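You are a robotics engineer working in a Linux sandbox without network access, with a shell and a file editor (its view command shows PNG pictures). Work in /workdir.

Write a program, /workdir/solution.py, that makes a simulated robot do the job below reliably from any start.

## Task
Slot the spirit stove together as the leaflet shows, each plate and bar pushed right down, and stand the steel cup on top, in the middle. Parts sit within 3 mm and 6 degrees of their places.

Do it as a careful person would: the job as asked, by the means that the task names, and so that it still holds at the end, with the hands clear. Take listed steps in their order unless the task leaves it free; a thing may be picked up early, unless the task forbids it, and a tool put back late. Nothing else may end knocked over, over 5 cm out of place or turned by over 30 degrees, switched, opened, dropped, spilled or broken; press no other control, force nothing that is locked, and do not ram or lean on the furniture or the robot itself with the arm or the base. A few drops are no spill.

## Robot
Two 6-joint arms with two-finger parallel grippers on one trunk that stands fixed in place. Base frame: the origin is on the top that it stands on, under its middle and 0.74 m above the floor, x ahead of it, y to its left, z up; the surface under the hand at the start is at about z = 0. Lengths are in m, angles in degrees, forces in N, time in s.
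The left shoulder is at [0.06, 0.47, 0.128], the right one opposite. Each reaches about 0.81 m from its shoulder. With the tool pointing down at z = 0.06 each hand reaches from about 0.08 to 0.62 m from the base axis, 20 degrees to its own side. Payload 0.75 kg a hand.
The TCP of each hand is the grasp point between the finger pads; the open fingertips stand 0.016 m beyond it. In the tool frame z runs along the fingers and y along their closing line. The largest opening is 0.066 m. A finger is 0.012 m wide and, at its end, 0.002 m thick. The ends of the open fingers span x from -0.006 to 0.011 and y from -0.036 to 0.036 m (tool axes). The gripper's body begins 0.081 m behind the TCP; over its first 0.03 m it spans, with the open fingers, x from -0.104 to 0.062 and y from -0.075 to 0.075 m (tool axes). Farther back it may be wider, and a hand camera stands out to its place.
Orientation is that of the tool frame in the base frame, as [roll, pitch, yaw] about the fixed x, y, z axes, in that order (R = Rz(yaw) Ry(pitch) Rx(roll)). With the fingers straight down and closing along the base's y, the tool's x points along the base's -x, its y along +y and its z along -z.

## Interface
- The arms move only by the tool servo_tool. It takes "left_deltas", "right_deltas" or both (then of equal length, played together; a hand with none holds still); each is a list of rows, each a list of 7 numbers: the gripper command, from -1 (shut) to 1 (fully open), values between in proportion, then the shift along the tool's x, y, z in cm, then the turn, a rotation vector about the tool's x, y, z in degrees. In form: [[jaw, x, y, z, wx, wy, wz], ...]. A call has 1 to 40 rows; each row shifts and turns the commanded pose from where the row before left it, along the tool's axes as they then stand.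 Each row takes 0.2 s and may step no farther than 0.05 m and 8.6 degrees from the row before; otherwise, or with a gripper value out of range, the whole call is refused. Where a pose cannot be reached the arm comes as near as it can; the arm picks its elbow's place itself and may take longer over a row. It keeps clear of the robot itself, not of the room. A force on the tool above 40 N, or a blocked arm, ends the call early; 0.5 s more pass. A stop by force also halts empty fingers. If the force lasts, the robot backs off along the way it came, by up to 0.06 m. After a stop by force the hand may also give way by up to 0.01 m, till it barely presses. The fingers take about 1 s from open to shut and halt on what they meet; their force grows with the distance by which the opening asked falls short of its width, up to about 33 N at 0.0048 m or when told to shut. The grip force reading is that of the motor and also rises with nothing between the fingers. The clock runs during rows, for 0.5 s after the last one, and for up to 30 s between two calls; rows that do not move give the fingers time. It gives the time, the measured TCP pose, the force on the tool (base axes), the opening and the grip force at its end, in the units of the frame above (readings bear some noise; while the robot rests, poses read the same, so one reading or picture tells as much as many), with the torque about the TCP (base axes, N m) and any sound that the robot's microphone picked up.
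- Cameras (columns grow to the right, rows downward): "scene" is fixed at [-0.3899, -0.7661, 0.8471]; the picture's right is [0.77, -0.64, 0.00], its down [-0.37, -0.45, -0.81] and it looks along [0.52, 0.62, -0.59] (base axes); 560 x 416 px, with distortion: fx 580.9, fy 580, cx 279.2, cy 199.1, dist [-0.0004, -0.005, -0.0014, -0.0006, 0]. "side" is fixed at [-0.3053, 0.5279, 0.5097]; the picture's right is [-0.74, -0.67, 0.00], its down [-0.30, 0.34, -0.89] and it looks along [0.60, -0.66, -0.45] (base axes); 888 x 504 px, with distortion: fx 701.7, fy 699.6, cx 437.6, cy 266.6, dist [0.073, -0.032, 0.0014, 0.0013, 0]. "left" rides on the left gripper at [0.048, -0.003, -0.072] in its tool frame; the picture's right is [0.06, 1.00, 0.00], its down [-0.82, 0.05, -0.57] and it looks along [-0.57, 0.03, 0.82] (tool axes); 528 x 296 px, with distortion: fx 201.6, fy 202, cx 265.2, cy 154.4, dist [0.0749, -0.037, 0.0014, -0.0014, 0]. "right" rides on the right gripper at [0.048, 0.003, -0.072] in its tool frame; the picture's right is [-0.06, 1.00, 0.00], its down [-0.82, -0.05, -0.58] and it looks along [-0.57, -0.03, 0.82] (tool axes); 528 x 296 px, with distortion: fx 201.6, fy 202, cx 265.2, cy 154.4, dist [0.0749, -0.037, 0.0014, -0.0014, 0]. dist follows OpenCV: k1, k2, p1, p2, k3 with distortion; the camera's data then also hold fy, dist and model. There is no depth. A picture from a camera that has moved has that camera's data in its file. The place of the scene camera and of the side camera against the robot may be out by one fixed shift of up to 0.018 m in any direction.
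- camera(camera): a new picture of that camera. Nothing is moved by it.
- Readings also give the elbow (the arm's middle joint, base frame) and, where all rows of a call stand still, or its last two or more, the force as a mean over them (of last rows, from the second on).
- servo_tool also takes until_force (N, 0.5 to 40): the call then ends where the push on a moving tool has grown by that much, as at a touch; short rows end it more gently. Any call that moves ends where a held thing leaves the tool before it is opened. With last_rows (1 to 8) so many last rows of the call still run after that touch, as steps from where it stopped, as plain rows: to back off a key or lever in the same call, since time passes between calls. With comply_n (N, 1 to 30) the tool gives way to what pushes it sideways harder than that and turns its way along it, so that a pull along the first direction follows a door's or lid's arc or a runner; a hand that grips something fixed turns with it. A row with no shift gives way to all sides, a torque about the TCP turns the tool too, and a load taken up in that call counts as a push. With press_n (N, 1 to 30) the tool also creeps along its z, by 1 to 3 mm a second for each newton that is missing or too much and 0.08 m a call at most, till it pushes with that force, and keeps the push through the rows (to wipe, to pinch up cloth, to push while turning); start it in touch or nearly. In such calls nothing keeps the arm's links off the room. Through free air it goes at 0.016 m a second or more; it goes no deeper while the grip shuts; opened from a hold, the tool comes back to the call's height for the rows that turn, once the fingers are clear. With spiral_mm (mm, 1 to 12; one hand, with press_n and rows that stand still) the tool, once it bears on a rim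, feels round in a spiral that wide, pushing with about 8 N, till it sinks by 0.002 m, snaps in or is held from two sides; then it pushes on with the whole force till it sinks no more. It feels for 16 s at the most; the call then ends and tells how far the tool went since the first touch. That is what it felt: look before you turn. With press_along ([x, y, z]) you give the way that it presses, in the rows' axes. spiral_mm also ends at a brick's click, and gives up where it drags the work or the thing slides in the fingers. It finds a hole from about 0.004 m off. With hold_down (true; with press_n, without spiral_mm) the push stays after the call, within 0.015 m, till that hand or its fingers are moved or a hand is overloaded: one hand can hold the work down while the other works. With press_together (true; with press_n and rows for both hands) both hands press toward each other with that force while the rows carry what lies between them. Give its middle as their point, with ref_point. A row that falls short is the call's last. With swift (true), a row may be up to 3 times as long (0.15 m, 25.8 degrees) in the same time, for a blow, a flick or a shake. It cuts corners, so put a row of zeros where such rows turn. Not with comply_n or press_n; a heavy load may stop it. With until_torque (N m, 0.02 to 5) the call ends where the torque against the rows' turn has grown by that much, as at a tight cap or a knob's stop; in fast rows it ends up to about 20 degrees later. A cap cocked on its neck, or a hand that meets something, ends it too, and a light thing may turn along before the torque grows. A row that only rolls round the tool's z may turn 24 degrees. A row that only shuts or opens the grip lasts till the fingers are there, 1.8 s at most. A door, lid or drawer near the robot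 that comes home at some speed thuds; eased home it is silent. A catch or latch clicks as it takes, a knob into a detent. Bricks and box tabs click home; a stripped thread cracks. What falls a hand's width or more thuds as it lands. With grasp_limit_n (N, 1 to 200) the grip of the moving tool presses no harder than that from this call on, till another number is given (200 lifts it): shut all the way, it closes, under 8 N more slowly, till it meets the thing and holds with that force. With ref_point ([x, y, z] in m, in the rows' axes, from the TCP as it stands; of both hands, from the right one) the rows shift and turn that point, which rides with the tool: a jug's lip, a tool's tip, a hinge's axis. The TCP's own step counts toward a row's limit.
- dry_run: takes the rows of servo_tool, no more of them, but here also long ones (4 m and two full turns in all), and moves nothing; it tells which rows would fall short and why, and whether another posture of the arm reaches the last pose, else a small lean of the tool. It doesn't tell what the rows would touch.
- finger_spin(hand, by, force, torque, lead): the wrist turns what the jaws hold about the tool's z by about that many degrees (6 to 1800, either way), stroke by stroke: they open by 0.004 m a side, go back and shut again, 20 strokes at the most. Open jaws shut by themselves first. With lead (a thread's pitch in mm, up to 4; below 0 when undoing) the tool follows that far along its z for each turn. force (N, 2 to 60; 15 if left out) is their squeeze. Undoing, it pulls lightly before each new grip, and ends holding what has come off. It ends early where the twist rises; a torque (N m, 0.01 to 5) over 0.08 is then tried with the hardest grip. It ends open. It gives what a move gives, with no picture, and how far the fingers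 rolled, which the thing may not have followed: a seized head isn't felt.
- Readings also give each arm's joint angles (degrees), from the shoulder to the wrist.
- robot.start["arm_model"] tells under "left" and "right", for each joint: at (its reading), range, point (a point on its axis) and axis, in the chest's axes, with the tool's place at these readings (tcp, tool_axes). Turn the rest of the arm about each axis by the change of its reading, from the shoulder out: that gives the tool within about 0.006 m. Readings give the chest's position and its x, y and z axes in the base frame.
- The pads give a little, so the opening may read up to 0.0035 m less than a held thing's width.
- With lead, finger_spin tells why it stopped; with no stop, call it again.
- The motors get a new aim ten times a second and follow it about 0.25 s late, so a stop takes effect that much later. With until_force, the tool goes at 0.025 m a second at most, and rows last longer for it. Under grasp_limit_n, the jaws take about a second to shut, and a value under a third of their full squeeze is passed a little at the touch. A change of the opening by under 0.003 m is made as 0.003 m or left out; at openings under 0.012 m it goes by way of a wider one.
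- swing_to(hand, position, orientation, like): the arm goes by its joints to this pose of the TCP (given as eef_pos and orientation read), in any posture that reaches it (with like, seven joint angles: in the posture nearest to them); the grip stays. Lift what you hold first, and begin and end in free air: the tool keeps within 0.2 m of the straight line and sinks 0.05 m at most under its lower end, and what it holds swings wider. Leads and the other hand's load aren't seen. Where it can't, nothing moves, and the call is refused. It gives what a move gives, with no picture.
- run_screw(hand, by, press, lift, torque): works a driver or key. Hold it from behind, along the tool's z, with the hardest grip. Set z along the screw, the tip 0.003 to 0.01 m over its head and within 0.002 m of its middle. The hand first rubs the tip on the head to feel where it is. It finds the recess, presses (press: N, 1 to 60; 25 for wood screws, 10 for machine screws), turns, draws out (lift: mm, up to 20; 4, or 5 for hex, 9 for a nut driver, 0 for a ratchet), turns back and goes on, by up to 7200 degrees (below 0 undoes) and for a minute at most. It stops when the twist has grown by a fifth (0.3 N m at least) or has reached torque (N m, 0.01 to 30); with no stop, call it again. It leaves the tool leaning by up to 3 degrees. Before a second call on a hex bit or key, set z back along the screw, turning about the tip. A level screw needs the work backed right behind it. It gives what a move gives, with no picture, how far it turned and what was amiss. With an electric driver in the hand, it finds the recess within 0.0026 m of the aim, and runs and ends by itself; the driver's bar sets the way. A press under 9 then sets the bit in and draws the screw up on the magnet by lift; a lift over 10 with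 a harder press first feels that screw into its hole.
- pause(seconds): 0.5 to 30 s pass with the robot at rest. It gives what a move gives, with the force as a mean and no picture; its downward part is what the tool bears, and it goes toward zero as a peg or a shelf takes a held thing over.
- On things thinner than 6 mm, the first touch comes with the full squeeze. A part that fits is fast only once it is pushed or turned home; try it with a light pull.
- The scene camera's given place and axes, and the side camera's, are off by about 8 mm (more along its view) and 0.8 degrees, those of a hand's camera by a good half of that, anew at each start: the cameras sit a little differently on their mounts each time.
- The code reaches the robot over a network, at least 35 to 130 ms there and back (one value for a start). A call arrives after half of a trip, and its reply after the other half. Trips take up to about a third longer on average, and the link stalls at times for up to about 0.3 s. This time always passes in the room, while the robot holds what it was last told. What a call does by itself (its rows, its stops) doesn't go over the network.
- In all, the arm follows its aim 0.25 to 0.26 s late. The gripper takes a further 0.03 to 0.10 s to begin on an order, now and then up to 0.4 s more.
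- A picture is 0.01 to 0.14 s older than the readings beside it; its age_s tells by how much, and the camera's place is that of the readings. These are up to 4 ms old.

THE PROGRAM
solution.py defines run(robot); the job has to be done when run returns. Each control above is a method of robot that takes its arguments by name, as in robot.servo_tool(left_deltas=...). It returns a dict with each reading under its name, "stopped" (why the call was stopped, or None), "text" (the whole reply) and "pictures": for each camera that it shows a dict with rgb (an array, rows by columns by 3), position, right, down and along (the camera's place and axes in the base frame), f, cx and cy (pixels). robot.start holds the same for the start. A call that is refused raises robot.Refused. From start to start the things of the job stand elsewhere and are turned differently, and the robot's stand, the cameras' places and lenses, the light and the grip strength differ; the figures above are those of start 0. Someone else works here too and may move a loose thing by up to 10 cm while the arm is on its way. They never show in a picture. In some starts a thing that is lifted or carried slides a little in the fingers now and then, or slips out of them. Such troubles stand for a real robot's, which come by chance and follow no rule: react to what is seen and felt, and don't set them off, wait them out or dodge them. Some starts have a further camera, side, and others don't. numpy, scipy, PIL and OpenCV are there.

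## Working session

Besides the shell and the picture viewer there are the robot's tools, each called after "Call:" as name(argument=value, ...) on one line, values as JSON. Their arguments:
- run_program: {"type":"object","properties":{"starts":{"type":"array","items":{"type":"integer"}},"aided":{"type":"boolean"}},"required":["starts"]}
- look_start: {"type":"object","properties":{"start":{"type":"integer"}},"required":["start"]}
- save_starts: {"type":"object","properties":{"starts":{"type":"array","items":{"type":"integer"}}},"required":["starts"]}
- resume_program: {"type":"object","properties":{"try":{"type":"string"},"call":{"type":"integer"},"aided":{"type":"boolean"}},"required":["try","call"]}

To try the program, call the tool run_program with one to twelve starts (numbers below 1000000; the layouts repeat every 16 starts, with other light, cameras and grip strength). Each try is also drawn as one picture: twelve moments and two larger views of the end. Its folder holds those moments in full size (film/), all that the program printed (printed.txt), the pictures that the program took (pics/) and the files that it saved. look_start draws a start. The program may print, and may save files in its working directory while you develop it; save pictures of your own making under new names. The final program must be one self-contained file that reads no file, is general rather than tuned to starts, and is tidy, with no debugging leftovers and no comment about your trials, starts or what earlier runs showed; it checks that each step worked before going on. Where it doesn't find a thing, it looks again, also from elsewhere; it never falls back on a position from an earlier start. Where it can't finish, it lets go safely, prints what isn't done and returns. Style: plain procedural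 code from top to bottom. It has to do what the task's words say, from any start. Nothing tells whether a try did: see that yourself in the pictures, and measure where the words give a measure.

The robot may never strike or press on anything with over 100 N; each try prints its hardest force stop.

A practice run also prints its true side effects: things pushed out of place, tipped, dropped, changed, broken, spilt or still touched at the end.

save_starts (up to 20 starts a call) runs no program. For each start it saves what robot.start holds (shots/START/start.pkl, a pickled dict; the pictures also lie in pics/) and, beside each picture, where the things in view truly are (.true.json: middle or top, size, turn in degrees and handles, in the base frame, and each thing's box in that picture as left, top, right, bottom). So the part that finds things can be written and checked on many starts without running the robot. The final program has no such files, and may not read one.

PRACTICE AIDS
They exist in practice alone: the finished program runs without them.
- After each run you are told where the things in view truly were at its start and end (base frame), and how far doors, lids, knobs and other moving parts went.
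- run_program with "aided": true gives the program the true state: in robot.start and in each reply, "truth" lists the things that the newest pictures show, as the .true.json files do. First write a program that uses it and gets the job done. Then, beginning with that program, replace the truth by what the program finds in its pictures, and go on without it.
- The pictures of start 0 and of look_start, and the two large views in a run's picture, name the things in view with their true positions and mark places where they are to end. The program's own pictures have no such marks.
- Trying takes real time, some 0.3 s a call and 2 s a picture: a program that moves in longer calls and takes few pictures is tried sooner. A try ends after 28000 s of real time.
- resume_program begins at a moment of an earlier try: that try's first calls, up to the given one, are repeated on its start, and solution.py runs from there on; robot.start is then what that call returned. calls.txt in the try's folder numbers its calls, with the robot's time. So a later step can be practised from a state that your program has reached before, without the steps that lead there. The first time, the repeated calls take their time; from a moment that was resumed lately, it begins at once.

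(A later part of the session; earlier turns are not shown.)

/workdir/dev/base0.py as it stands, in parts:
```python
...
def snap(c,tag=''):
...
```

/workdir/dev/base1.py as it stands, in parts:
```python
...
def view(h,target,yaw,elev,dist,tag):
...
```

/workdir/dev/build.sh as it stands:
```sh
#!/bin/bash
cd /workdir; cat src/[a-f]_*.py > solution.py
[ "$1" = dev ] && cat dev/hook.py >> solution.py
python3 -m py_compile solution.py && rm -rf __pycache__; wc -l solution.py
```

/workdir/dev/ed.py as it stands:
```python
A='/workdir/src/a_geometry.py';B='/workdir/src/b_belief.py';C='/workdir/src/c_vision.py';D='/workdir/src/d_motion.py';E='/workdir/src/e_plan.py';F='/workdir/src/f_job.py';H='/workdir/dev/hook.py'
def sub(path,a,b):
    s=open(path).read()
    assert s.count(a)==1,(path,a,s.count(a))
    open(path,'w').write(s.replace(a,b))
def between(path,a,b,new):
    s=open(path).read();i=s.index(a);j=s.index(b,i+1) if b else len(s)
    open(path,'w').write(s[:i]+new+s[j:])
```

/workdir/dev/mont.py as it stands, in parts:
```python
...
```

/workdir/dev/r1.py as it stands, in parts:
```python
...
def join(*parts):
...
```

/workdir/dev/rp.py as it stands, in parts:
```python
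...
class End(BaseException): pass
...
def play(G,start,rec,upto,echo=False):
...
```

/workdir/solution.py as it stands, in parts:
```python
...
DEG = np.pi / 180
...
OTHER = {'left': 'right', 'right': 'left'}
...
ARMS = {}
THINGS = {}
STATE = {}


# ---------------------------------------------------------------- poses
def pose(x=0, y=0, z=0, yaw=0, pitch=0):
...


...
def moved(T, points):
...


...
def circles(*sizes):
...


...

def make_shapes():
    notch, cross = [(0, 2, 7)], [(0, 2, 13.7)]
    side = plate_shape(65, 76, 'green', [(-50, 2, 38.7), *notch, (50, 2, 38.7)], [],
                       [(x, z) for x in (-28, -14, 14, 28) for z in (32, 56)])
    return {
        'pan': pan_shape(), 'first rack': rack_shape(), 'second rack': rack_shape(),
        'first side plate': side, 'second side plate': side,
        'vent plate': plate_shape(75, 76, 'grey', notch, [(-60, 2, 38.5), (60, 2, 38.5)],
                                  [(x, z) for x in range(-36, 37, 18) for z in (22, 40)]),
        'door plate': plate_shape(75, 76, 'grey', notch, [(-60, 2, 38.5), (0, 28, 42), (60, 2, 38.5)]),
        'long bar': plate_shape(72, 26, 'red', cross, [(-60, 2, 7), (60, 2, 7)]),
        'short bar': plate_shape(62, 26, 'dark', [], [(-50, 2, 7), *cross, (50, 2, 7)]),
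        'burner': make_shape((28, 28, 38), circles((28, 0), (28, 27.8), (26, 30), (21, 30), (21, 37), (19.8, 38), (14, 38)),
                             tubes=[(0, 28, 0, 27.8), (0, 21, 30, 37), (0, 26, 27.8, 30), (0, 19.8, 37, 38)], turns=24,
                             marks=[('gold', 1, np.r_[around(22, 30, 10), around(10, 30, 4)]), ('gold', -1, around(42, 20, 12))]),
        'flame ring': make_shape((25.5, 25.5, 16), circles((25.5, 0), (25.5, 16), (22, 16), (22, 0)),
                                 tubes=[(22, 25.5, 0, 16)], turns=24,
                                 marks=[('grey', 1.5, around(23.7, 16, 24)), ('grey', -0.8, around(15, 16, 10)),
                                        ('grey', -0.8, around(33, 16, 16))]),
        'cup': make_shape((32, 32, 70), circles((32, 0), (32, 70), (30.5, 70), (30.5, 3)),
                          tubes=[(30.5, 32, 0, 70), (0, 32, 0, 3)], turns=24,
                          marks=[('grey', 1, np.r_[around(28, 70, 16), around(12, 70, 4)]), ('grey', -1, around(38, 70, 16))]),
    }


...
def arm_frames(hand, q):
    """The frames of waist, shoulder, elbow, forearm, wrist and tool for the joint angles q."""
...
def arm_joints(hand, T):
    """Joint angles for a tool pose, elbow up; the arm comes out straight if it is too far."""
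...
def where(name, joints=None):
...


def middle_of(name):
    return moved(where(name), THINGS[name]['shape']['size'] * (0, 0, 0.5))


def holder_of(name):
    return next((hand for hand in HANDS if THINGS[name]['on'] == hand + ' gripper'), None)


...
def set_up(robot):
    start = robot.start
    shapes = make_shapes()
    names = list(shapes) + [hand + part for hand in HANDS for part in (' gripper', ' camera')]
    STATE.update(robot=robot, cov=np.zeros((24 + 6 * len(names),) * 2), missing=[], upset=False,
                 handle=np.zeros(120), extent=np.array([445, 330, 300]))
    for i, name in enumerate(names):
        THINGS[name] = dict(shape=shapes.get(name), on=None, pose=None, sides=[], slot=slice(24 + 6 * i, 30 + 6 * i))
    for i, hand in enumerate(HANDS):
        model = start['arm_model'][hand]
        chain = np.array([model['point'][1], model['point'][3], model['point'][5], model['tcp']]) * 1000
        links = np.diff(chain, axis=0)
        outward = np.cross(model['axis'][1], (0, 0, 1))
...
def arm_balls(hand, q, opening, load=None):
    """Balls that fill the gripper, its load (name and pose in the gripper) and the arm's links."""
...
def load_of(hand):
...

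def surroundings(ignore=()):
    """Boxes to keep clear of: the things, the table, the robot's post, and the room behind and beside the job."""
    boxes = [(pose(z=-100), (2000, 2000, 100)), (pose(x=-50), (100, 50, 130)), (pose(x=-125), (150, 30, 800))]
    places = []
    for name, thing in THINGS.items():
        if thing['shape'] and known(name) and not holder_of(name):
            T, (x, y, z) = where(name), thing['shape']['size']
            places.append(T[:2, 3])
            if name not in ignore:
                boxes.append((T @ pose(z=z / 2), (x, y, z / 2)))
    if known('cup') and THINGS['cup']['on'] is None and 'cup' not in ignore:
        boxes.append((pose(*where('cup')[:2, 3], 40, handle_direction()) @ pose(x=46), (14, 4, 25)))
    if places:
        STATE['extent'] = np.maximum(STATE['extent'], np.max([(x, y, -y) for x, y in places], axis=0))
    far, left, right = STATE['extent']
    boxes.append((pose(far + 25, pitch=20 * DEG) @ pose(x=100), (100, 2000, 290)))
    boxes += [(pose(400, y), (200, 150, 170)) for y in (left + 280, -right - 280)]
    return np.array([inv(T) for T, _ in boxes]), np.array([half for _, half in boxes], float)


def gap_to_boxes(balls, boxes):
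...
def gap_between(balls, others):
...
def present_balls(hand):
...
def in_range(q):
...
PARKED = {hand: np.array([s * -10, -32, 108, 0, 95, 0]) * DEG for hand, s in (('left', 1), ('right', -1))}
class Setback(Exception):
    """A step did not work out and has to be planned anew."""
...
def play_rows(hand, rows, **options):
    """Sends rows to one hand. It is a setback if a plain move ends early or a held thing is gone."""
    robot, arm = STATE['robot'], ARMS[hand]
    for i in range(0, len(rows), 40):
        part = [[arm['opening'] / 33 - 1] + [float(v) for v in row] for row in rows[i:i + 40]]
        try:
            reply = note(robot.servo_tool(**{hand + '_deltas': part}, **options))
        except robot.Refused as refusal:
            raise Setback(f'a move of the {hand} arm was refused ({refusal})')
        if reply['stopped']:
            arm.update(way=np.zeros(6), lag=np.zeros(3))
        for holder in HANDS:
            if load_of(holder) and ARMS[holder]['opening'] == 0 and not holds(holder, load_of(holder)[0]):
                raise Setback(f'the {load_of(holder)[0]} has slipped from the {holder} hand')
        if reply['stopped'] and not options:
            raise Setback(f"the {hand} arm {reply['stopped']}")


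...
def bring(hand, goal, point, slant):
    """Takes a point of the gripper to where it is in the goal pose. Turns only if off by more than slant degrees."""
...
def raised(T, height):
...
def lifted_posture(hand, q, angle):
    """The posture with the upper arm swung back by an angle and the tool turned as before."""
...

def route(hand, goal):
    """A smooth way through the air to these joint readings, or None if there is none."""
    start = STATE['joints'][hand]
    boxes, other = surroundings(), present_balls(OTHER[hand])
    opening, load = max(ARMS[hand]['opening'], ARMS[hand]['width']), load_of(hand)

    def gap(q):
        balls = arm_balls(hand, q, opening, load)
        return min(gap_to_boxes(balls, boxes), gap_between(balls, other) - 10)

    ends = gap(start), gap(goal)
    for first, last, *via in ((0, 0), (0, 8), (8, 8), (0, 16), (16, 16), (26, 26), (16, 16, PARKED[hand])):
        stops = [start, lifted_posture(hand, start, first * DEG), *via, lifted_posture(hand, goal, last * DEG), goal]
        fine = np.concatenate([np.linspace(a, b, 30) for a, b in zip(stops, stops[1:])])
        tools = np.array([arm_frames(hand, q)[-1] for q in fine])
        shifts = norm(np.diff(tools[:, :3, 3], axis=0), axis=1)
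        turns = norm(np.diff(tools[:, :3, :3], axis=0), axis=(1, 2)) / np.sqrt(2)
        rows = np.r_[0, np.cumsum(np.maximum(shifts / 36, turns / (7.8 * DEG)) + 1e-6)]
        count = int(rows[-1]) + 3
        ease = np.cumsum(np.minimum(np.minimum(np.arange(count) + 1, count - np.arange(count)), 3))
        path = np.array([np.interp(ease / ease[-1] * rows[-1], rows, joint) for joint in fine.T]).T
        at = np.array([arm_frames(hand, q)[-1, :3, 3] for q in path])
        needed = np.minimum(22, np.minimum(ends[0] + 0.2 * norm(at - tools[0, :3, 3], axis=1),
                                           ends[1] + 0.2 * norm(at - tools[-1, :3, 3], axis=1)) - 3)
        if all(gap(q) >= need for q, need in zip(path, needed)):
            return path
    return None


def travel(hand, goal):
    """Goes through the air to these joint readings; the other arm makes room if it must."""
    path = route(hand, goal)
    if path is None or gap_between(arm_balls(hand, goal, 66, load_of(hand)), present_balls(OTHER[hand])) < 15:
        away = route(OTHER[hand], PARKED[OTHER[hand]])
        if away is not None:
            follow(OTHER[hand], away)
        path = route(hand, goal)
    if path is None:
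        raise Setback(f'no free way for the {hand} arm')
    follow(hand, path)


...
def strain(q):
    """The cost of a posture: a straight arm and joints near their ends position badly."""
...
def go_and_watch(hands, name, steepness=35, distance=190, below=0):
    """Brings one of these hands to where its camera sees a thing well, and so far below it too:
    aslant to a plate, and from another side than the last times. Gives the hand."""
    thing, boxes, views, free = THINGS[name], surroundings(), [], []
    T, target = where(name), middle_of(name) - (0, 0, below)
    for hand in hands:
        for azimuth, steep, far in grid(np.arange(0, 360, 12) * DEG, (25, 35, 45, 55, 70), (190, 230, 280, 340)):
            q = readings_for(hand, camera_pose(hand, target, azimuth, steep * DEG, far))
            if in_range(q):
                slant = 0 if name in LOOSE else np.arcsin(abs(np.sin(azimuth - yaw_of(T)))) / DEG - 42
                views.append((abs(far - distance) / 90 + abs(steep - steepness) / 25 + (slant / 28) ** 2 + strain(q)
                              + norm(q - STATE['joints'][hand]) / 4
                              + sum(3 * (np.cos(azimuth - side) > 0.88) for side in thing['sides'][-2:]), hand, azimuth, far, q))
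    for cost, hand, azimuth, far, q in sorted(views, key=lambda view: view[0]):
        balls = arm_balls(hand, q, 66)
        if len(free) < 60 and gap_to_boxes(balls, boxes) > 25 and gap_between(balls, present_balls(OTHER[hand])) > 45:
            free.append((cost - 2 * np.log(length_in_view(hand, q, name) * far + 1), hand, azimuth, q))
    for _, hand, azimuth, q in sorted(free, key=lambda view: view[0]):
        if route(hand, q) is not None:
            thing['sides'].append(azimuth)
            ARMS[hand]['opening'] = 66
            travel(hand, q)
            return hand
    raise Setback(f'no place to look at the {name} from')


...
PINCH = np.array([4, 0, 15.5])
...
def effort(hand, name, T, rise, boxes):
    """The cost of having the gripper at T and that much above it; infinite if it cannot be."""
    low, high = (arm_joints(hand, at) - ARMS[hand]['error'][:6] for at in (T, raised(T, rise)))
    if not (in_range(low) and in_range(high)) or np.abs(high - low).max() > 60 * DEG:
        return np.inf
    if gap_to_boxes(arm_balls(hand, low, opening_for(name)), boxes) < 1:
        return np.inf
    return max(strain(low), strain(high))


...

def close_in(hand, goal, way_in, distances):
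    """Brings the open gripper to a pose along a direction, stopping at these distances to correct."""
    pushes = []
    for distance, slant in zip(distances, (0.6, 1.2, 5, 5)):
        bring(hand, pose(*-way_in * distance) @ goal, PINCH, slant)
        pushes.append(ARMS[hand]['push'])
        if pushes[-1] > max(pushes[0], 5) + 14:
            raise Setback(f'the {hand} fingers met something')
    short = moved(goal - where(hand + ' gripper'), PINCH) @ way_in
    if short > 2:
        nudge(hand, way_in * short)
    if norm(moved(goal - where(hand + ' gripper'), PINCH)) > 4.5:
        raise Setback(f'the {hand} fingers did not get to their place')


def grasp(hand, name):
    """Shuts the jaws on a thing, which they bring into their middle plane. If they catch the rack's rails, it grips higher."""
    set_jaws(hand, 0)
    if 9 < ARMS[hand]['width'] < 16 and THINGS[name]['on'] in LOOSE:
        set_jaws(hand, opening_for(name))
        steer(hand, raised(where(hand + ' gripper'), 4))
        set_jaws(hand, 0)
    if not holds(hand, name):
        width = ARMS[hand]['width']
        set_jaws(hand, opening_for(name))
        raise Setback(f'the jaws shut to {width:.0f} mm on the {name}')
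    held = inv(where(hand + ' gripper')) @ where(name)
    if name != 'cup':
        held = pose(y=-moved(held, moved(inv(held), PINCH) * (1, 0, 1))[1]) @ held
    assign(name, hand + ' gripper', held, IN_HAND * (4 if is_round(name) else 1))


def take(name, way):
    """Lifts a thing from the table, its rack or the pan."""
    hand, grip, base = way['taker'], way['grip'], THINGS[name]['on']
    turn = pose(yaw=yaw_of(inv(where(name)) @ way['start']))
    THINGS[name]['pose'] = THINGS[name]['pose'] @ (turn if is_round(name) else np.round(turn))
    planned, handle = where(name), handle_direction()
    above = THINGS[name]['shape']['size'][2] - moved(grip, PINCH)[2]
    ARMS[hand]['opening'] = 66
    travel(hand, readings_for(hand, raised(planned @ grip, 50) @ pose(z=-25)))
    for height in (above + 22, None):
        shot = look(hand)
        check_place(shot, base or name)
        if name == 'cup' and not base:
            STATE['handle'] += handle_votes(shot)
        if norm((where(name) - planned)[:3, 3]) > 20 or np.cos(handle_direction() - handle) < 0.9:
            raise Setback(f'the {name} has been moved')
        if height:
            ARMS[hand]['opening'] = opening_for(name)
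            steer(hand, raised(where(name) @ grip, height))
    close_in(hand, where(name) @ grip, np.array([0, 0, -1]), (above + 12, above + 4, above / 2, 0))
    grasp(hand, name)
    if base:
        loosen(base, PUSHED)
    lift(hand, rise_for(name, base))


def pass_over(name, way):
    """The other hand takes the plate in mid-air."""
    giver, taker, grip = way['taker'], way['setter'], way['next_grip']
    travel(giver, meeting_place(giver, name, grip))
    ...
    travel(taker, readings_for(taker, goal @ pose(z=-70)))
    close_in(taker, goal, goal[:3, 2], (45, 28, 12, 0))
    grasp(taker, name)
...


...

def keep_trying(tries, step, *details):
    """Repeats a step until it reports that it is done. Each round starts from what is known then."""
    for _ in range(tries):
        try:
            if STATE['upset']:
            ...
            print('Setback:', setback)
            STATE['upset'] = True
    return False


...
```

```bash
cd /workdir && export OMP_NUM_THREADS=1 OPENBLAS_NUM_THREADS=1; python3 - <<'E'
import sys;sys.path.insert(0,'dev')
from ed import *
sub(D,"""    boxes = [(pose(z=-100), (2000, 2000, 100)), (pose(x=-50), (100, 50, 130)), (pose(x=-125), (150, 30, 800))]""",
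"""    boxes = [(pose(z=-100), (2000, 2000, 100)), (pose(x=-12), (52, 52, 110)), (pose(x=15, pitch=-17 * DEG), (25, 25, 600))]""")
between(D,'def route(hand, goal):','def travel(','''def detours(hand, start, goal):
    """Lists of stops between two postures: the plain ways first, then ways picked at random."""
    for first, last, *via in ((0, 0), (0, 8), (8, 8), (0, 16), (16, 16), (26, 26), (16, 16, PARKED[hand])):
        yield [start, lifted_posture(hand, start, first * DEG), *via, lifted_posture(hand, goal, last * DEG), goal]
    for _ in range(25):
        first, last = (raised(arm_frames(hand, q)[-1], DICE.uniform(0, 90)) for q in (start, goal))
        via = pose(*DICE.normal((0, 0, 70), 80)) @ arm_frames(hand, (start + goal) / 2)[-1]
        stops = np.array([arm_joints(hand, T) for T in (first, via, last)])
        if in_range(stops):
            yield [start, *stops, goal]


def smooth_path(hand, stops):
    """Postures a row apart through the stops, slow at both ends."""
    fine = np.concatenate([np.linspace(a, b, 30) for a, b in zip(stops, stops[1:])])
    tools = np.array([arm_frames(hand, q)[-1] for q in fine])
    shifts = norm(np.diff(tools[:, :3, 3], axis=0), axis=1)
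    turns = norm(np.diff(tools[:, :3, :3], axis=0), axis=(1, 2)) / np.sqrt(2)
    rows = np.r_[0, np.cumsum(np.maximum(shifts / 36, turns / (7.8 * DEG)) + 1e-6)]
    count = int(rows[-1]) + 3
    ease = np.cumsum(np.minimum(np.minimum(np.arange(count) + 1, count - np.arange(count)), 3))
    return np.array([np.interp(ease / ease[-1] * rows[-1], rows, joint) for joint in fine.T]).T


def route(hand, goal, margin=22):
    """A way through the air to these joint readings that keeps a margin, or None if there is none."""
    start = STATE['joints'][hand]
    boxes, other = surroundings(), present_balls(OTHER[hand])
    opening, load = max(ARMS[hand]['opening'], ARMS[hand]['width']), load_of(hand)

    def gap(q):
        balls = arm_balls(hand, q, opening, load)
        return min(gap_to_boxes(balls, boxes), gap_between(balls, other) - 10)

    ends = [(gap(q), arm_frames(hand, q)[-1, :3, 3]) for q in (start, goal)]

    def is_clear(q):
        at = arm_frames(hand, q)[-1, :3, 3]
        return gap(q) >= min(margin, *(there + margin / 110 * norm(at - point) - 3 for there, point in ends))

    paths = (smooth_path(hand, stops) for stops in detours(hand, start, goal))
    return next((path for path in paths if all(map(is_clear, path))), None)


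''')
sub(D,"""        path = route(hand, goal)
    if path is None:
        raise""","""        path = route(hand, goal)
    if path is None:
        path = route(hand, goal, 10)
    if path is None:
        raise""")
sub(D,"    for _, hand, azimuth, q in sorted(free, key=lambda view: view[0]):","    for _, hand, azimuth, q in sorted(free, key=lambda view: view[0])[:20]:")
sub(A,"STATE = {}\n","STATE = {}\nDICE = np.random.default_rng(0)\n")
sub(E,'''    """The cost of having the gripper at T and that much above it; infinite if it cannot be."""''',
'''    """The cost of having the gripper at T and that much above it; infinite if it cannot be.
    After repeated setbacks chance is mixed in, so that other ways get tried."""''')
sub(E,"    return max(strain(low), strain(high))","    return max(strain(low), strain(high)) + max(STATE['setbacks'] - 1, 0) * DICE.random()")
sub(B,"missing=[], upset=False,","missing=[], upset=False, setbacks=0,")
between(F,'def close_in(','def grasp(','''def close_in(hand, goal, way_in, distances):
    """Brings the open gripper to a pose along a direction, stopping at these distances to correct."""
    pushes = []
    for distance, slant in zip((*distances, 0, 0, 0, 0), (0.6, 1.2, 1.8, 3, 3, 3, 3)):
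        bring(hand, pose(*-way_in * distance) @ goal, PINCH, slant)
        pushes.append(ARMS[hand]['push'])
        if pushes[-1] > max(pushes[0], 5) + 14:
            raise Setback(f'the {hand} fingers met something')
        miss = moved(goal - where(hand + ' gripper'), PINCH)
        if distance == 0 and miss @ way_in < 2 and norm(miss) < 4.5:
            return
    raise Setback(f'the {hand} fingers did not get to their place')


''')
sub(F,"(above + 12, above + 4, above / 2, 0))","(above + 12, above + 4, above / 2))")
sub(F,"(45, 28, 12, 0))","(45, 28, 12))")
sub(F,"""    for _ in range(tries):
        try:""","""    STATE['setbacks'] = 0
    for _ in range(tries):
        try:""")
sub(F,"            STATE['upset'] = True\n","            STATE.update(upset=True, setbacks=STATE['setbacks'] + 1)\n")
E
dev/build.sh dev; cat > dev/t20.py <<'E'
import sys,pickle,time,numpy as np
G={'__name__':'sol'};exec(open('/workdir/solution.py').read(),G)
for r in('020_start4','020_start7'):
    d=pickle.load(open('/tmp/%s.pkl'%r,'rb'))
    for k in('ARMS','THINGS','STATE'): G[k].update(d[k])
    for m in(22,10):
        t=time.time();p=G['route'](d['h'],d['g'],m);print(r,m,None if p is None else len(p),time.time()-t)
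    t=time.time();p=G['route'](d['h'],d['g'],2000);print('worst',p is None,time.time()-t)
E
python3 dev/t20.py; cat dev/cup.py; cat dev/ov.py
```

```text
1652 solution.py
020_start4 22 14 0.009902715682983398
020_start4 10 14 0.009103775024414062
worst True 0.09756946563720703
020_start7 22 17 0.021704673767089844
020_start7 10 17 0.02136826515197754
worst True 0.14649081230163574
# where the cup's body truly is against the pan through its set-down, and what was believed
import sys,re,glob,numpy as np
np.set_printoptions(precision=1,suppress=True)
for run in sys.argv[1:]:
    L=open(glob.glob('/workdir/runs/%s*'%run)[0]+'/log.txt').read().split('\n')
    ii=[i for i,l in enumerate(L) if re.search(r'set_down \w+ cup pan',l)]
    if not ii: continue
    num=lambda s:np.array(re.findall(r'-?\d+\.?\d*',s),float)
    pan=[num(l.split('stove pan')[1]) for l in L if 'TRUE stove pan' in l]
    import pickle;st,rec=pickle.load(open(glob.glob('/workdir/runs/%s*'%run)[0]+'/rec.pkl','rb'))
    P=[t for n,k,o in rec for t in (o.get('truth') or []) if t['name']=='stove pan'][-1];pc=np.array(P['centre'][:2])*1000
    out=[];last=None
    for l in L[ii[-1]:]:
        if 'TRUE steel cup' in l:
            v=num(l.split('steel cup')[1]);b=v[:2]-14*np.array([np.cos(np.radians(v[5])),np.sin(np.radians(v[5]))])-pc
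            if v[2]<150: out.append('%s@%d'%(b,v[2]-129))
        if 'jaws' in l: out.append('OPEN')
        if 'SET cup' in l: out.append('believed |%.1f|'%np.hypot(*num(l.split('SET cup')[1])[3:5]))
    print(run[4:],' '.join(out).replace('[ ','[').replace('  ',' '))
# ov.py RUN calls names : overlays of the chosen fits (best_fit) ; RAW=1 adds the bare crop
import sys;sys.path.insert(0,'/workdir/dev')
from rp import *
inv=np.linalg.inv
def overlay(G,o,W=520,Hh=400):
    shot,name=o['shot'],o['name'];S=G['solids_in'](shot);T0=S[name][1]
    placed=[(s,o['seen']@inv(T0)@at) for s,at in map(S.pop,[name]+G['carried_by'](name))]
    px=np.concatenate([G['edge_samples'](shot,s,at,placed+list(S.values()),2)[1] for s,at in placed])
    if len(px)==0: return []
    lo=np.maximum(px.min(0)-12,0).astype(int);hi=np.minimum(px.max(0)+12,[528,296]).astype(int)
    Z=min(W/(hi[0]-lo[0]),Hh/(hi[1]-lo[1]))
    im=(255*(shot['rgb'][lo[1]:hi[1],lo[0]:hi[0]]/255)**float(os.environ.get('GAM',0.7))).astype(np.uint8)
    im=cv2.resize(im,None,fx=Z,fy=Z,interpolation=cv2.INTER_CUBIC);raw=im.copy()
    for p in (px-lo+0.5)*Z-0.5: cv2.circle(im,(int(p[0]*16),int(p[1]*16)),10,(0,255,0),-1,cv2.LINE_AA,4)
    cv2.putText(im,'%d %s %s %.2f'%(len(G['_REC']),shot['hand'],name,o['share']),(3,14),0,0.5,(255,255,0),1)
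    return [raw,im] if os.environ.get('RAW') else [im]
if __name__=='__main__':
    G,start,rec=load(sys.argv[1],not os.environ.get('SRC'));calls=[int(c) for c in sys.argv[2].split(',')];names=sys.argv[3].split(',');ims=[]
    bf=G['best_fit']
    def best_fit(shot,name,slack):
        o=bf(shot,name,slack)
        if len(G['_REC']) in calls and any(n in name for n in names) and o['length']: ims.extend(overlay(G,o))
        return o
    G['best_fit']=best_fit
    play(G,start,rec,max(calls));mont(ims[:9],int(os.environ.get('COLS',3)),'/workdir/v/a.png')
```

```bash
cd /workdir && export OMP_NUM_THREADS=1 OPENBLAS_NUM_THREADS=1; python3 dev/score.py 015 016 017 018 019 020; python3 dev/cup.py 019_start1 019_start3 020_start6 020_start8 020_start9 020_start10; grep -n "set_down .* cup" -A75 runs/020_start8/log.txt | grep -v TRUE | cut -c1-150 | head -70
```

```text
015_start5 554 calls OK   burner 0.0, ring 0.0, side 0.5, side 0.9, vent 1.0, door 0.6, long 1.4, short 1.4, cup 2.2 setbacks 0
016_start0 628 calls OK   burner 1.4, ring 1.0, side 0.6, side 0.5, vent 0.8, door 0.4, long 0.0, short 1.0, cup 0.5 setbacks 0
016_start1 119 calls FAIL burner 0.0, ring 19.0/t2, side 172.4, side 230.3, vent 250.8, door 244.2, long 182.2, short 198.2, cup 221.5 setbacks 1
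016_start11 519 calls OK   burner 1.0, ring 1.4, side 0.7, side 1.5, vent 0.8, door 1.5, long 1.0, short 1.4, cup 1.7 setbacks 0
016_start2 515 calls OK   burner 1.0, ring 1.4, side 1.6, side 1.3, vent 1.0, door 0.5, long 1.4, short 1.4, cup 1.0 setbacks 0
016_start3 60 calls FAIL burner 186.2, ring 149.4, side 177.2, side 192.9, vent 277.1, door 189.0, long 199.0, short 162.1, cup 260.7 setbacks 1
016_start9 373 calls FAIL burner 0.0, ring 1.0, side 1.0, side 1.0, vent 1.0, door 136.2/t3, long 175.6, short 249.7, cup 210.8 setbacks 1
/workdir/runs/017_start0 [Errno 2] No such file or directory: '/workdir/runs/017_start0/rec.pkl'
/workdir/runs/018_start0 [Errno 2] No such file or directory: '/workdir/runs/018_start0/rec.pkl'
019_start1 567 calls OK   burner 1.0, ring 1.0, side 0.5, side 0.7, vent 0.4, door 0.6, long 1.0, short 1.4, cup 1.8 setbacks 0
019_start3 540 calls OK   burner 0.0, ring 0.0, side 0.7, side 0.4, vent 0.8, door 0.4, long 1.0, short 1.0, cup 2.3 setbacks 1
019_start9 646 calls FAIL burner 1.0, ring 2.2, side 1.0, side 1.0, vent 1.4, door 1.4, long 193.8, short 248.7, cup 210.8 setbacks 15
020_start10 549 calls OK   burner 0.0, ring 0.0, side 1.0, side 1.0, vent 1.0, door 0.9, long 1.4, short 1.4, cup 2.2 setbacks 0
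020_start4 475 calls FAIL burner 1.0, ring 1.0, side 0.5, side 0.6, vent 0.6, door 1.0, long 0.0, short 219.3, cup 272.2 setbacks 14
020_start6 546 calls OK   burner 1.0, ring 1.0, side 0.6, side 1.2, vent 0.3, door 0.3, long 0.0, short 0.0, cup 1.0 setbacks 0
020_start7 292 calls FAIL burner 1.0, ring 1.0, side 0.9, side 278.1/t2, vent 211.6, door 247.4, long 206.9, short 238.4, cup 296.2 setbacks 14
020_start8 566 calls OK   burner 1.0, ring 1.0, side 2.1, side 0.9, vent 1.1, door 1.2, long 2.0, short 2.0, cup 2.9 setbacks 1
020_start9 580 calls OK   burner 1.0, ring 1.0, side 1.0, side 1.0, vent 0.0, door 1.4, long 1.4, short 1.4, cup 0.4 setbacks 0
start1 [-1.9 -1.8]@19 [-1.9 -0.8]@18 [-0.9 -1.8]@12 [-0.9 -1.8]@11 [-0.9 -1.8]@6 [-0.9 -1.8]@4 [-0.9 -1.5]@1 [0.1 -2.8]@1 [0.1 -1.8]@0 OPEN believed |0.2|
start3 [1. -2.1]@18 [1. -1.1]@17 [1. -1.1]@16 [1. -1.1]@11 [1. -2.1]@11 [1. -1.1]@10 [1. -2.1]@6 [1. -2.1]@2 [1. -2.1]@0 OPEN believed |1.6|
start6 [1. -2.]@18 [1. -2.]@17 [1. -1.]@17 [1. -2.]@10 [1. -1.]@10 [0. -0.]@5 [0. -0.]@2 [0. -1.]@1 [0. -1.]@0 OPEN believed |0.3|
start8 [ 92. -177.2]@-40 [-4.7 2. ]@20 [-4.7 2. ]@19 [-3.7 2. ]@12 [-3.7 2. ]@11 [-3.7 1. ]@5 [-3.7 1. ]@2 [-2.7 2. ]@1 [-2.7 1. ]@1 [-2.7 1. ]@0 OPEN believed |1.6|
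start9 [-0.6 -1.6]@17 [-0.6 -0.6]@16 [0.4 -1.6]@9 [0.4 -1.6]@8 [0.4 -0.6]@4 [0.4 0.4]@2 [0.4 -0.6]@0 [0.4 0.4]@0 [0.4 0.1]@0 OPEN believed |0.7|
start10 [211.6 -101.5]@-44 [0.6 -0.5]@17 [0.6 -1.5]@16 [0.6 -0.5]@15 [0.6 -0.5]@11 [0.6 -0.5]@10 [0.6 -0.5]@5 [0.6 -0.5]@3 [0.6 -1.5]@0 [1.6 -1.5]@0 OPEN believed |1.3|
973:532  627.0 > set_down right cup pan
976-534  633.7   travel right q [ 62.6  30.8  50.   -2.5 101.1 -43.8] at [292.4 -28.4 208.6] err [ 1.8 -3.2  2.7]
978-535  634.7     steer right z 186.0 err [-1.   0.4 -0.4] rot [ 0.  -0.3  0. ] Fz 7.0 w 3.2
979-535  634.7 > go_and_watch cup
981-536  638.2   travel left q [-45.2  -5.7  95.6 -22.5  63.3  51.1] at [310.  136.9 263.4] err [ 3.5  2.8 -6.4]
982-538  639.3     fit left/pan share 0.56 len 2116 tw [ 0.2  0.  -0.1  1.2 -0.7 -0.4] chi 3
983-538  639.3     fit left/cup share 0.73 len 306 tw [-1.9 -2.9 -0.  -1.5  2.8 -1.2] chi 5
984-540  641.1     fit right/pan share 0.66 len 2139 tw [ 0.4 -0.7 -0.4  1.8  0.5 -0.5] chi 12
985-540  641.1     fit right/cup share 0.71 len 824 tw [ 1.5  2.4 -0.6  1.3 -0.5  1.6] chi 36
987-541  642.9     nudge right [  3.1  -0.7 -10.8] got [ 0.4  1.1 -8. ] rot [ 0.1 -0.1  0. ] z 175.8 Fz 6.9 w 3.2
989-543  644.0     fit left/pan share 0.56 len 2035 tw [ 0.3  0.   0.   0.5  0.  -0.5] chi 2
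990-543  644.0     fit left/cup share 0.74 len 298 tw [-0.9 -1.8 -0.  -2.2  0.9 -1.7] chi 20
991-545  645.7     fit right/pan share 0.65 len 2148 tw [ 0.1 -0.3 -0.   0.2  0.1 -0.2] chi 4
992-545  645.7     fit right/cup share 0.70 len 825 tw [ 0.9  1.6 -0.3  1.9 -0.9  1.5] chi 21
994-546  647.6     nudge right [ 0.7 -0.3 -7.9] got [ 0.7  0.3 -6.8] rot [ 0.  -0.1 -0. ] z 168.1 Fz 5.8 w 3.2
995-548  648.6     fit left/pan share 0.56 len 2010 tw [ 0.2  0.  -0.   0.5  0.3 -0.4] chi 1
996-548  648.6     fit left/cup share 0.72 len 293 tw [-1.  -1.3  0.  -2.4  1.1 -1.7] chi 19
998-550  650.4     fit right/pan share 0.63 len 2083 tw [ 0.3 -0.4  0.1  0.4  0.4 -0.5] chi 7
999-550  650.4     fit right/cup share 0.71 len 832 tw [ 1.   1.1 -0.4  2.  -1.   1.6] chi 18
1001-551  652.1     nudge right [ 0.6 -0.4 -5.2] got [-0.4 -0.8 -6.1] rot [-0.2  0.1 -0. ] z 161.1 Fz 6.7 w 3.2
1002-551  652.1 > push_home right cup pan
1004-552  652.8     nudge right [ 0.5  0.  -3. ] got [ 0.  -0.3 -2.9] rot [ 0.  0. -0.] z 158.2 Fz 5.2 w 3.2
1010-553  653.6     nudge right [ 0.6  0.  -2. ] got [ 1.1  0.3 -1.2] rot [ 0.3 -0.1 -0. ] z 157.0 Fz 11.4 w 3.2
1013-554  654.4     nudge right [0.  0.  3.1] got [ 0.2 -0.2  0.1] rot [-0.1  0.1  0.1] z 157.1 Fz -2.7 w 3.2
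1014-556  655.4     fit left/pan share 0.55 len 1955 tw [ 0.1  0.1 -0.2  0.1  0.2 -0.6] chi 1
1015-556  655.4     fit left/cup share 0.65 len 305 tw [-0.7 -0.9  0.   0.   0.6 -0.4] chi 10
1016-556  655.4   offset cup [ 2.8 -0.3]
1018-557  657.3   jaws right 26 -> 26.2
1019-558  658.1     steer right z 162.8 err [-0.1  0.3 -0.9] rot [-0.  0.  0.] Fz -7.5 w 26.2
1020-559  659.0     steer right z 172.8 err [-0.3  0.2  0.6] rot [-0.1 -0.   0. ] Fz -7.7 w 26.2
1021-560  660.6     steer right z 217.8 err [0.  0.7 2.3] rot [ 0.4 -0.   0.3] Fz -11.6 w 26.2
1022-562  661.7     fit left/pan share 0.56 len 2328 tw [ 0.2  0.1 -0.1  0.2 -0.  -0.4] chi 2
1023-562  661.7     fit left/cup share 0.70 len 381 tw [-0.1 -2.  -0.  -1.1  1.9 -2.6] chi 20
1024-564  663.5     fit right/pan share 0.53 len 3043 tw [ 0.2 -0.3  0.1  0.1  0.2  0.4] chi 6
1025-564  663.5     fit right/cup share 0.73 len 805 tw [ 0.6  1.6  0.2  1.7 -0.5  2.6] chi 17
1026-564  663.5 SET cup [ 0.4 -0.7  0.1  0.8  1.4 -0.1]
1027-565  667.9   travel left q [-10. -32. 108.   0.  95.   0.] at [262.2 434.  288. ] err [ 1.8 -0.2  1.5]
1028-566  671.6   travel right q [ 10. -32. 108.   0.  95.   0.] at [ 268.7 -424.8  293.9] err [-4.5 -1.1 -0.1]
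1029-566  671.6 cal [('left', array([ 1.8, -1.5,  1.3, -2.3,  0.8, -4.6,  0. ,  0. ,  0. ,  0.5, -0.1,  0. ])), ('right', array([ 0.1, -0.5, -0.2,  2.
```

```bash
cd /workdir && export OMP_NUM_THREADS=1 OPENBLAS_NUM_THREADS=1; python3 - <<'E'
import json,glob
for s in (0,1,8):
    f=glob.glob('shots/%d/**/*scene*.true.json'%s,recursive=True)
    t=json.load(open(f[0]));t=t['things'] if isinstance(t,dict) else t
    print([x for x in t if x['name']=='steel cup'])
E
RAW=1 COLS=4 python3 dev/ov.py 020_start8 548,550,562,564 cup
```

```text
[{'name': 'steel cup', 'centre': [0.448, -0.224, 0.035], 'size': [0.092, 0.064, 0.07], 'yaw': -120.0, 'tilt': 0, 'foot_top_z': [0.0, 0.07], 'box': [409, 228, 427, 269]}]
[{'name': 'steel cup', 'centre': [0.463, -0.011, 0.035], 'size': [0.092, 0.064, 0.07], 'yaw': -4.0, 'tilt': 0, 'foot_top_z': [0.0, 0.07], 'box': [140, 196, 183, 235]}]
[{'name': 'steel cup', 'centre': [0.427, -0.202, 0.035], 'size': [0.092, 0.064, 0.07], 'yaw': 21.0, 'tilt': 0, 'foot_top_z': [0.0, 0.07], 'box': [410, 243, 436, 284]}]
```

View /workdir/v/a.png

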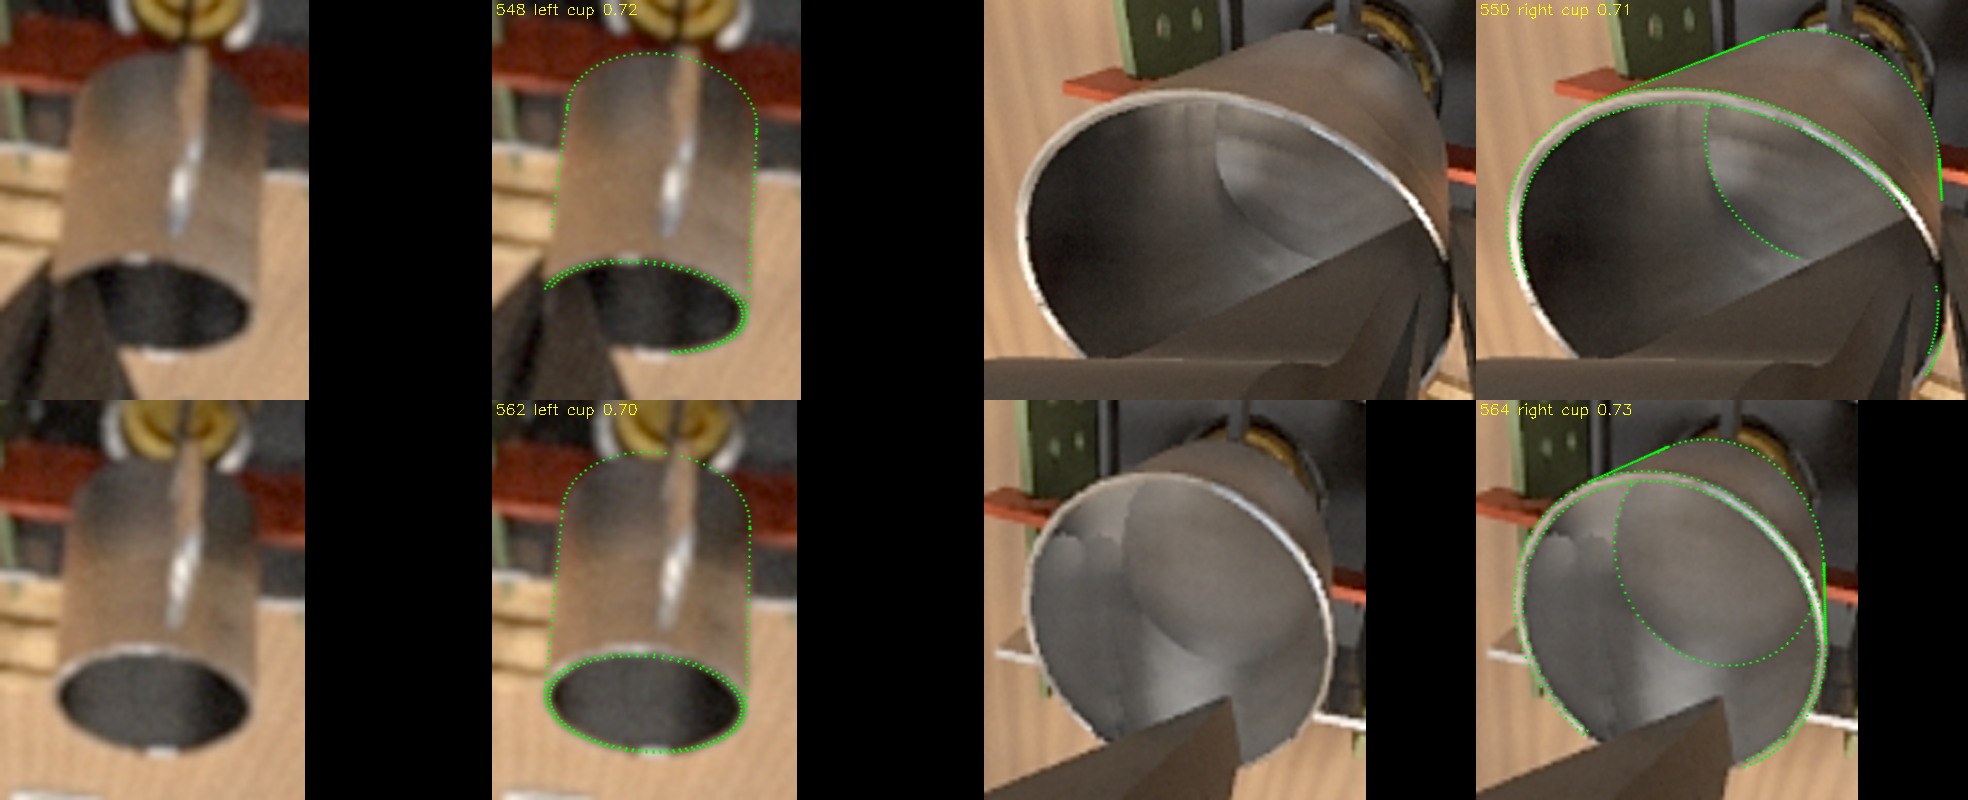

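```bash
cd /workdir && export OMP_NUM_THREADS=1 OPENBLAS_NUM_THREADS=1; cat > dev/snap.py <<'E'
# snap.py RUN name : pickles the belief at the first advance(name)
import sys;sys.path.insert(0,'/workdir/dev')
from rp import *
for run in sys.argv[2:]:
    name=sys.argv[1]
    G,start,rec=load(run);adv=G['advance']
    def advance(n,place):
        if n==name:
            i=len(G['_REC'])
            pickle.dump(({k:G[k] for k in('ARMS','THINGS')}|{'STATE':{k:v for k,v in G['STATE'].items() if k!='robot'}},place,i,rec[i:]),open('/tmp/snap_%s_%s.pkl'%(name.replace(' ',''),run),'wb'));print(run,i);raise End()
        return adv(n,place)
    G['advance']=advance
    with contextlib.redirect_stderr(sys.stdout): play(G,start,rec,9999)
E
(python3 dev/snap.py cup 019_start1 019_start3 020_start6 &  python3 dev/snap.py cup 020_start8 020_start9 020_start10; wait); ls -la /tmp/snap*
```

```text
-rw-r--r-- 1 agent agent 11512832 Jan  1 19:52 /tmp/snap_cup_019_start1.pkl
-rw-r--r-- 1 agent agent 12965019 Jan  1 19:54 /tmp/snap_cup_019_start3.pkl
-rw-r--r-- 1 agent agent 11512692 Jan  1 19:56 /tmp/snap_cup_020_start10.pkl
-rw-r--r-- 1 agent agent 11518504 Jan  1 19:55 /tmp/snap_cup_020_start6.pkl
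-rw-r--r-- 1 agent agent 11504142 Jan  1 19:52 /tmp/snap_cup_020_start8.pkl
-rw-r--r-- 1 agent agent 11509822 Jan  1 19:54 /tmp/snap_cup_020_start9.pkl
```

```bash
cd /workdir && export OMP_NUM_THREADS=1 OPENBLAS_NUM_THREADS=1; cat > dev/cupv.py <<'E'
# cupv.py variant... : replays the cup from snapshots with text patches, compares belief with truth
import sys,pickle,glob,numpy as np,io,contextlib,os
np.set_printoptions(precision=1,suppress=True,linewidth=200)
class End(BaseException): pass
def replay(path,patches,verbose=False,post=None):
    src=open('/workdir/solution.py').read()
    for a,b in patches:
        assert a in src,a
        src=src.replace(a,b)
    G={'__name__':'s'};exec(src,G)
    d,place,i0,rec=pickle.load(open(path,'rb'))
    for k in d: G[k].update(d[k])
    G['STATE'].setdefault('setbacks',0)
    sh=G['make_shapes']()
    for n in sh: G['THINGS'][n]['shape']=sh[n]
    T={}
    class R:
        Refused=KeyError;i=0
        def __getattr__(s,n):
            def f(**k):
                j=s.i
                if n=='servo_tool' and j<len(rec) and rec[j][0]!=n: return s.last
                while j<len(rec) and rec[j][0]!=n: j+=1
                if j>=len(rec): raise End()
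                s.i=j+1;o=rec[j][2]
                for t in o.get('truth') or []: T[t['name']]=t
                if n!='camera': s.last=o
                return o
            return f
    for n,k,o in rec:
        for t in o.get('truth') or []:
            if t['name']=='stove pan': T[t['name']]=t
    r=G['STATE']['robot']=R();out=[];me=G['measure'];where=G['where']
    def measure(shot,name,slack):
        ok=me(shot,name,slack)
        c=T.get('steel cup')
        if name=='cup' and c and c['centre'][2]>0.12:
            a=np.radians(c['yaw']);true=np.r_[(np.array(c['centre'])-T['stove pan']['centre'])[:2]*1000-14*np.array([np.cos(a),np.sin(a)]),c['centre'][2]*1000]
            bel=G['middle_of']('cup')-where('pan')[:3,3]*(1,1,0)
            out.append((i0+r.i,shot['hand'],ok,bel-true,G['holder_of']('cup'),true))
            if post: post(G,shot,out[-1])
        return ok
    G['measure']=measure
    try:
        with contextlib.redirect_stdout(io.StringIO()): G['keep_trying'](14,G['advance'],'cup',place)
    except End: pass
    return out
CUP="circles((32, 0), (32, 70), (30.5, 70), (30.5, 3))"
def report(label,patches):
    E=[]
    for p in sorted(glob.glob('/tmp/snap_cup_*.pkl')):
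        o=replay(p,patches);held=[x for x in o if x[4]];free=[x for x in o if not x[4]]
        if os.environ.get('V'): print(p[14:-4],' '.join('%s%s'%(x[1][0],x[3]) for x in o))
        E.append([held[1][3],held[min(5,len(held)-1)][3],free[-1][3] if free else np.full(3,np.nan)])
    E=np.array(E);h=np.linalg.norm(E[...,:2],axis=2)
    print(label,'| first %s rms %.2f | last held %s rms %.2f | free %s rms %.2f | dz %s'%(h[:,0],np.sqrt(np.mean(h[:,0]**2)),h[:,1],np.sqrt(np.mean(h[:,1]**2)),h[:,2],np.sqrt(np.nanmean(h[:,2]**2)),E[:,1,2]),flush=True)
if __name__=='__main__':
    V={'base':[],'inner':[(CUP,"circles((32, 0), (30.5, 70), (30.5, 3))")],
       'inner2':[(CUP,"circles((32, 0), (30.5, 70))")]}
    for v in sys.argv[1:]: report(v,V[v])
E
time (V=1 python3 dev/cupv.py base > /tmp/o1 & V=1 python3 dev/cupv.py inner > /tmp/o2; wait); cat /tmp/o1 /tmp/o2
```

```text
019_start1 r[ 0.2  1.5 -1.1] l[0.8 0.7 0.3] r[ 0.3  0.9 -0.4] l[ 0.6  0.3 -0.5] r[0.4 0.9 0. ] l[ 0.6  0.9 -0.4] r[-0.1  0.8 -0.9] r[-0.   1.2 -0.2] l[ 0.   1.1 -0.2]
019_start3 r[0.1 1.  0.3] l[0.2 0.8 0.6] r[0.2 0.2 0.4] l[0.1 0.5 1. ] r[0.2 0.  0.3] l[0.1 0.3 0.8] r[0.4 0.5 0.7] r[-0.2  1.8  0.1] l[-0.1  1.   0.3]
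020_start10 r[-0.9  2.8 -1.4] l[-0.3  0.9  0.7] r[0.3 1.5 0.6] l[0.3 1.2 1.1] r[0.1 1.3 0.5] l[ 0.1  1.5 -0.1] r[-0.4  0.9  0.3] r[-0.1  1.4 -0.1] l[-0.1  1.3  0.1]
020_start6 r[0.6 0.5 1.6] l[0.7 0.2 0.6] r[1.  1.  0.7] l[0.8 0.4 0.1] r[0.7 1.1 0.7] l[0.8 0.4 0. ] r[0.7 1.1 0.2] r[0.1 1.8 0. ] l[0.3 1.3 0.2]
020_start8 l[ 0.5 -3.7 -3. ] r[ 1.  -0.7 -1.4] l[ 1.1 -4.  -2.5] r[ 1.6 -1.  -1.4] l[ 0.6 -3.9 -3.2] r[ 1.4 -1.1 -1.1] l[ 1.  -1.3 -0.9] l[ 1.2 -3.7 -2.8] r[ 1.1 -0.9 -0.4]
020_start9 r[-0.4  0.1  1.7] l[-0.2 -0.5  0.9] r[ 0.6 -0.8  1.1] l[ 0.4 -0.9  0.8] r[-0.2 -0.4  1.8] l[-0.3 -0.6  1.2] r[ 0.2 -1.3  1.6] r[-0.7  1.6  0.1] l[0.2 0.1 0.6]
base | first [1.  0.9 0.9 0.7 1.2 0.6] rms 0.92 | last held [1.  0.3 1.5 0.9 1.8 0.7] rms 1.15 | free [1.1 1.  1.3 1.3 1.5 0.2] rms 1.14 | dz [-0.4  0.8 -0.1  0.  -1.1  1.2]
019_start1 r[ 0.2  1.3 -1. ] l[0.8 0.6 0.3] r[ 0.3  0.9 -0.3] l[ 0.6  0.2 -0.4] r[0.4 0.8 0.1] l[ 0.6  0.8 -0.4] r[-0.1  0.8 -0.8] r[ 0.1  1.2 -0.2] l[ 0.1  1.1 -0.1]Traceback (most recent call last):
  File "/workdir/dev/cupv.py", line 60, in <module>
    for v in sys.argv[1:]: report(v,V[v])
                           ~~~~~~^^^^^^^^
  File "/workdir/dev/cupv.py", line 52, in report
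    o=replay(p,patches);held=[x for x in o if x[4]];free=[x for x in o if not x[4]]
  File "/workdir/dev/cupv.py", line 45, in replay
    with contextlib.redirect_stdout(io.StringIO()): G['keep_trying'](14,G['advance'],'cup',place)
                                                    ~~~~~~~~~~~~~~~~^^^^^^^^^^^^^^^^^^^^^^^^^^^^^
  File "<string>", line 1500, in keep_trying
  File "<string>", line 1608, in g
  File "<string>", line 1490, in recover
  File "<string>", line 1608, in g
  File "<string>", line 1471, in look_again
  File "<string>", line 985, in look
KeyError: 'right'

real	0m44.621s
user	0m53.839s
sys	0m0.759s
```

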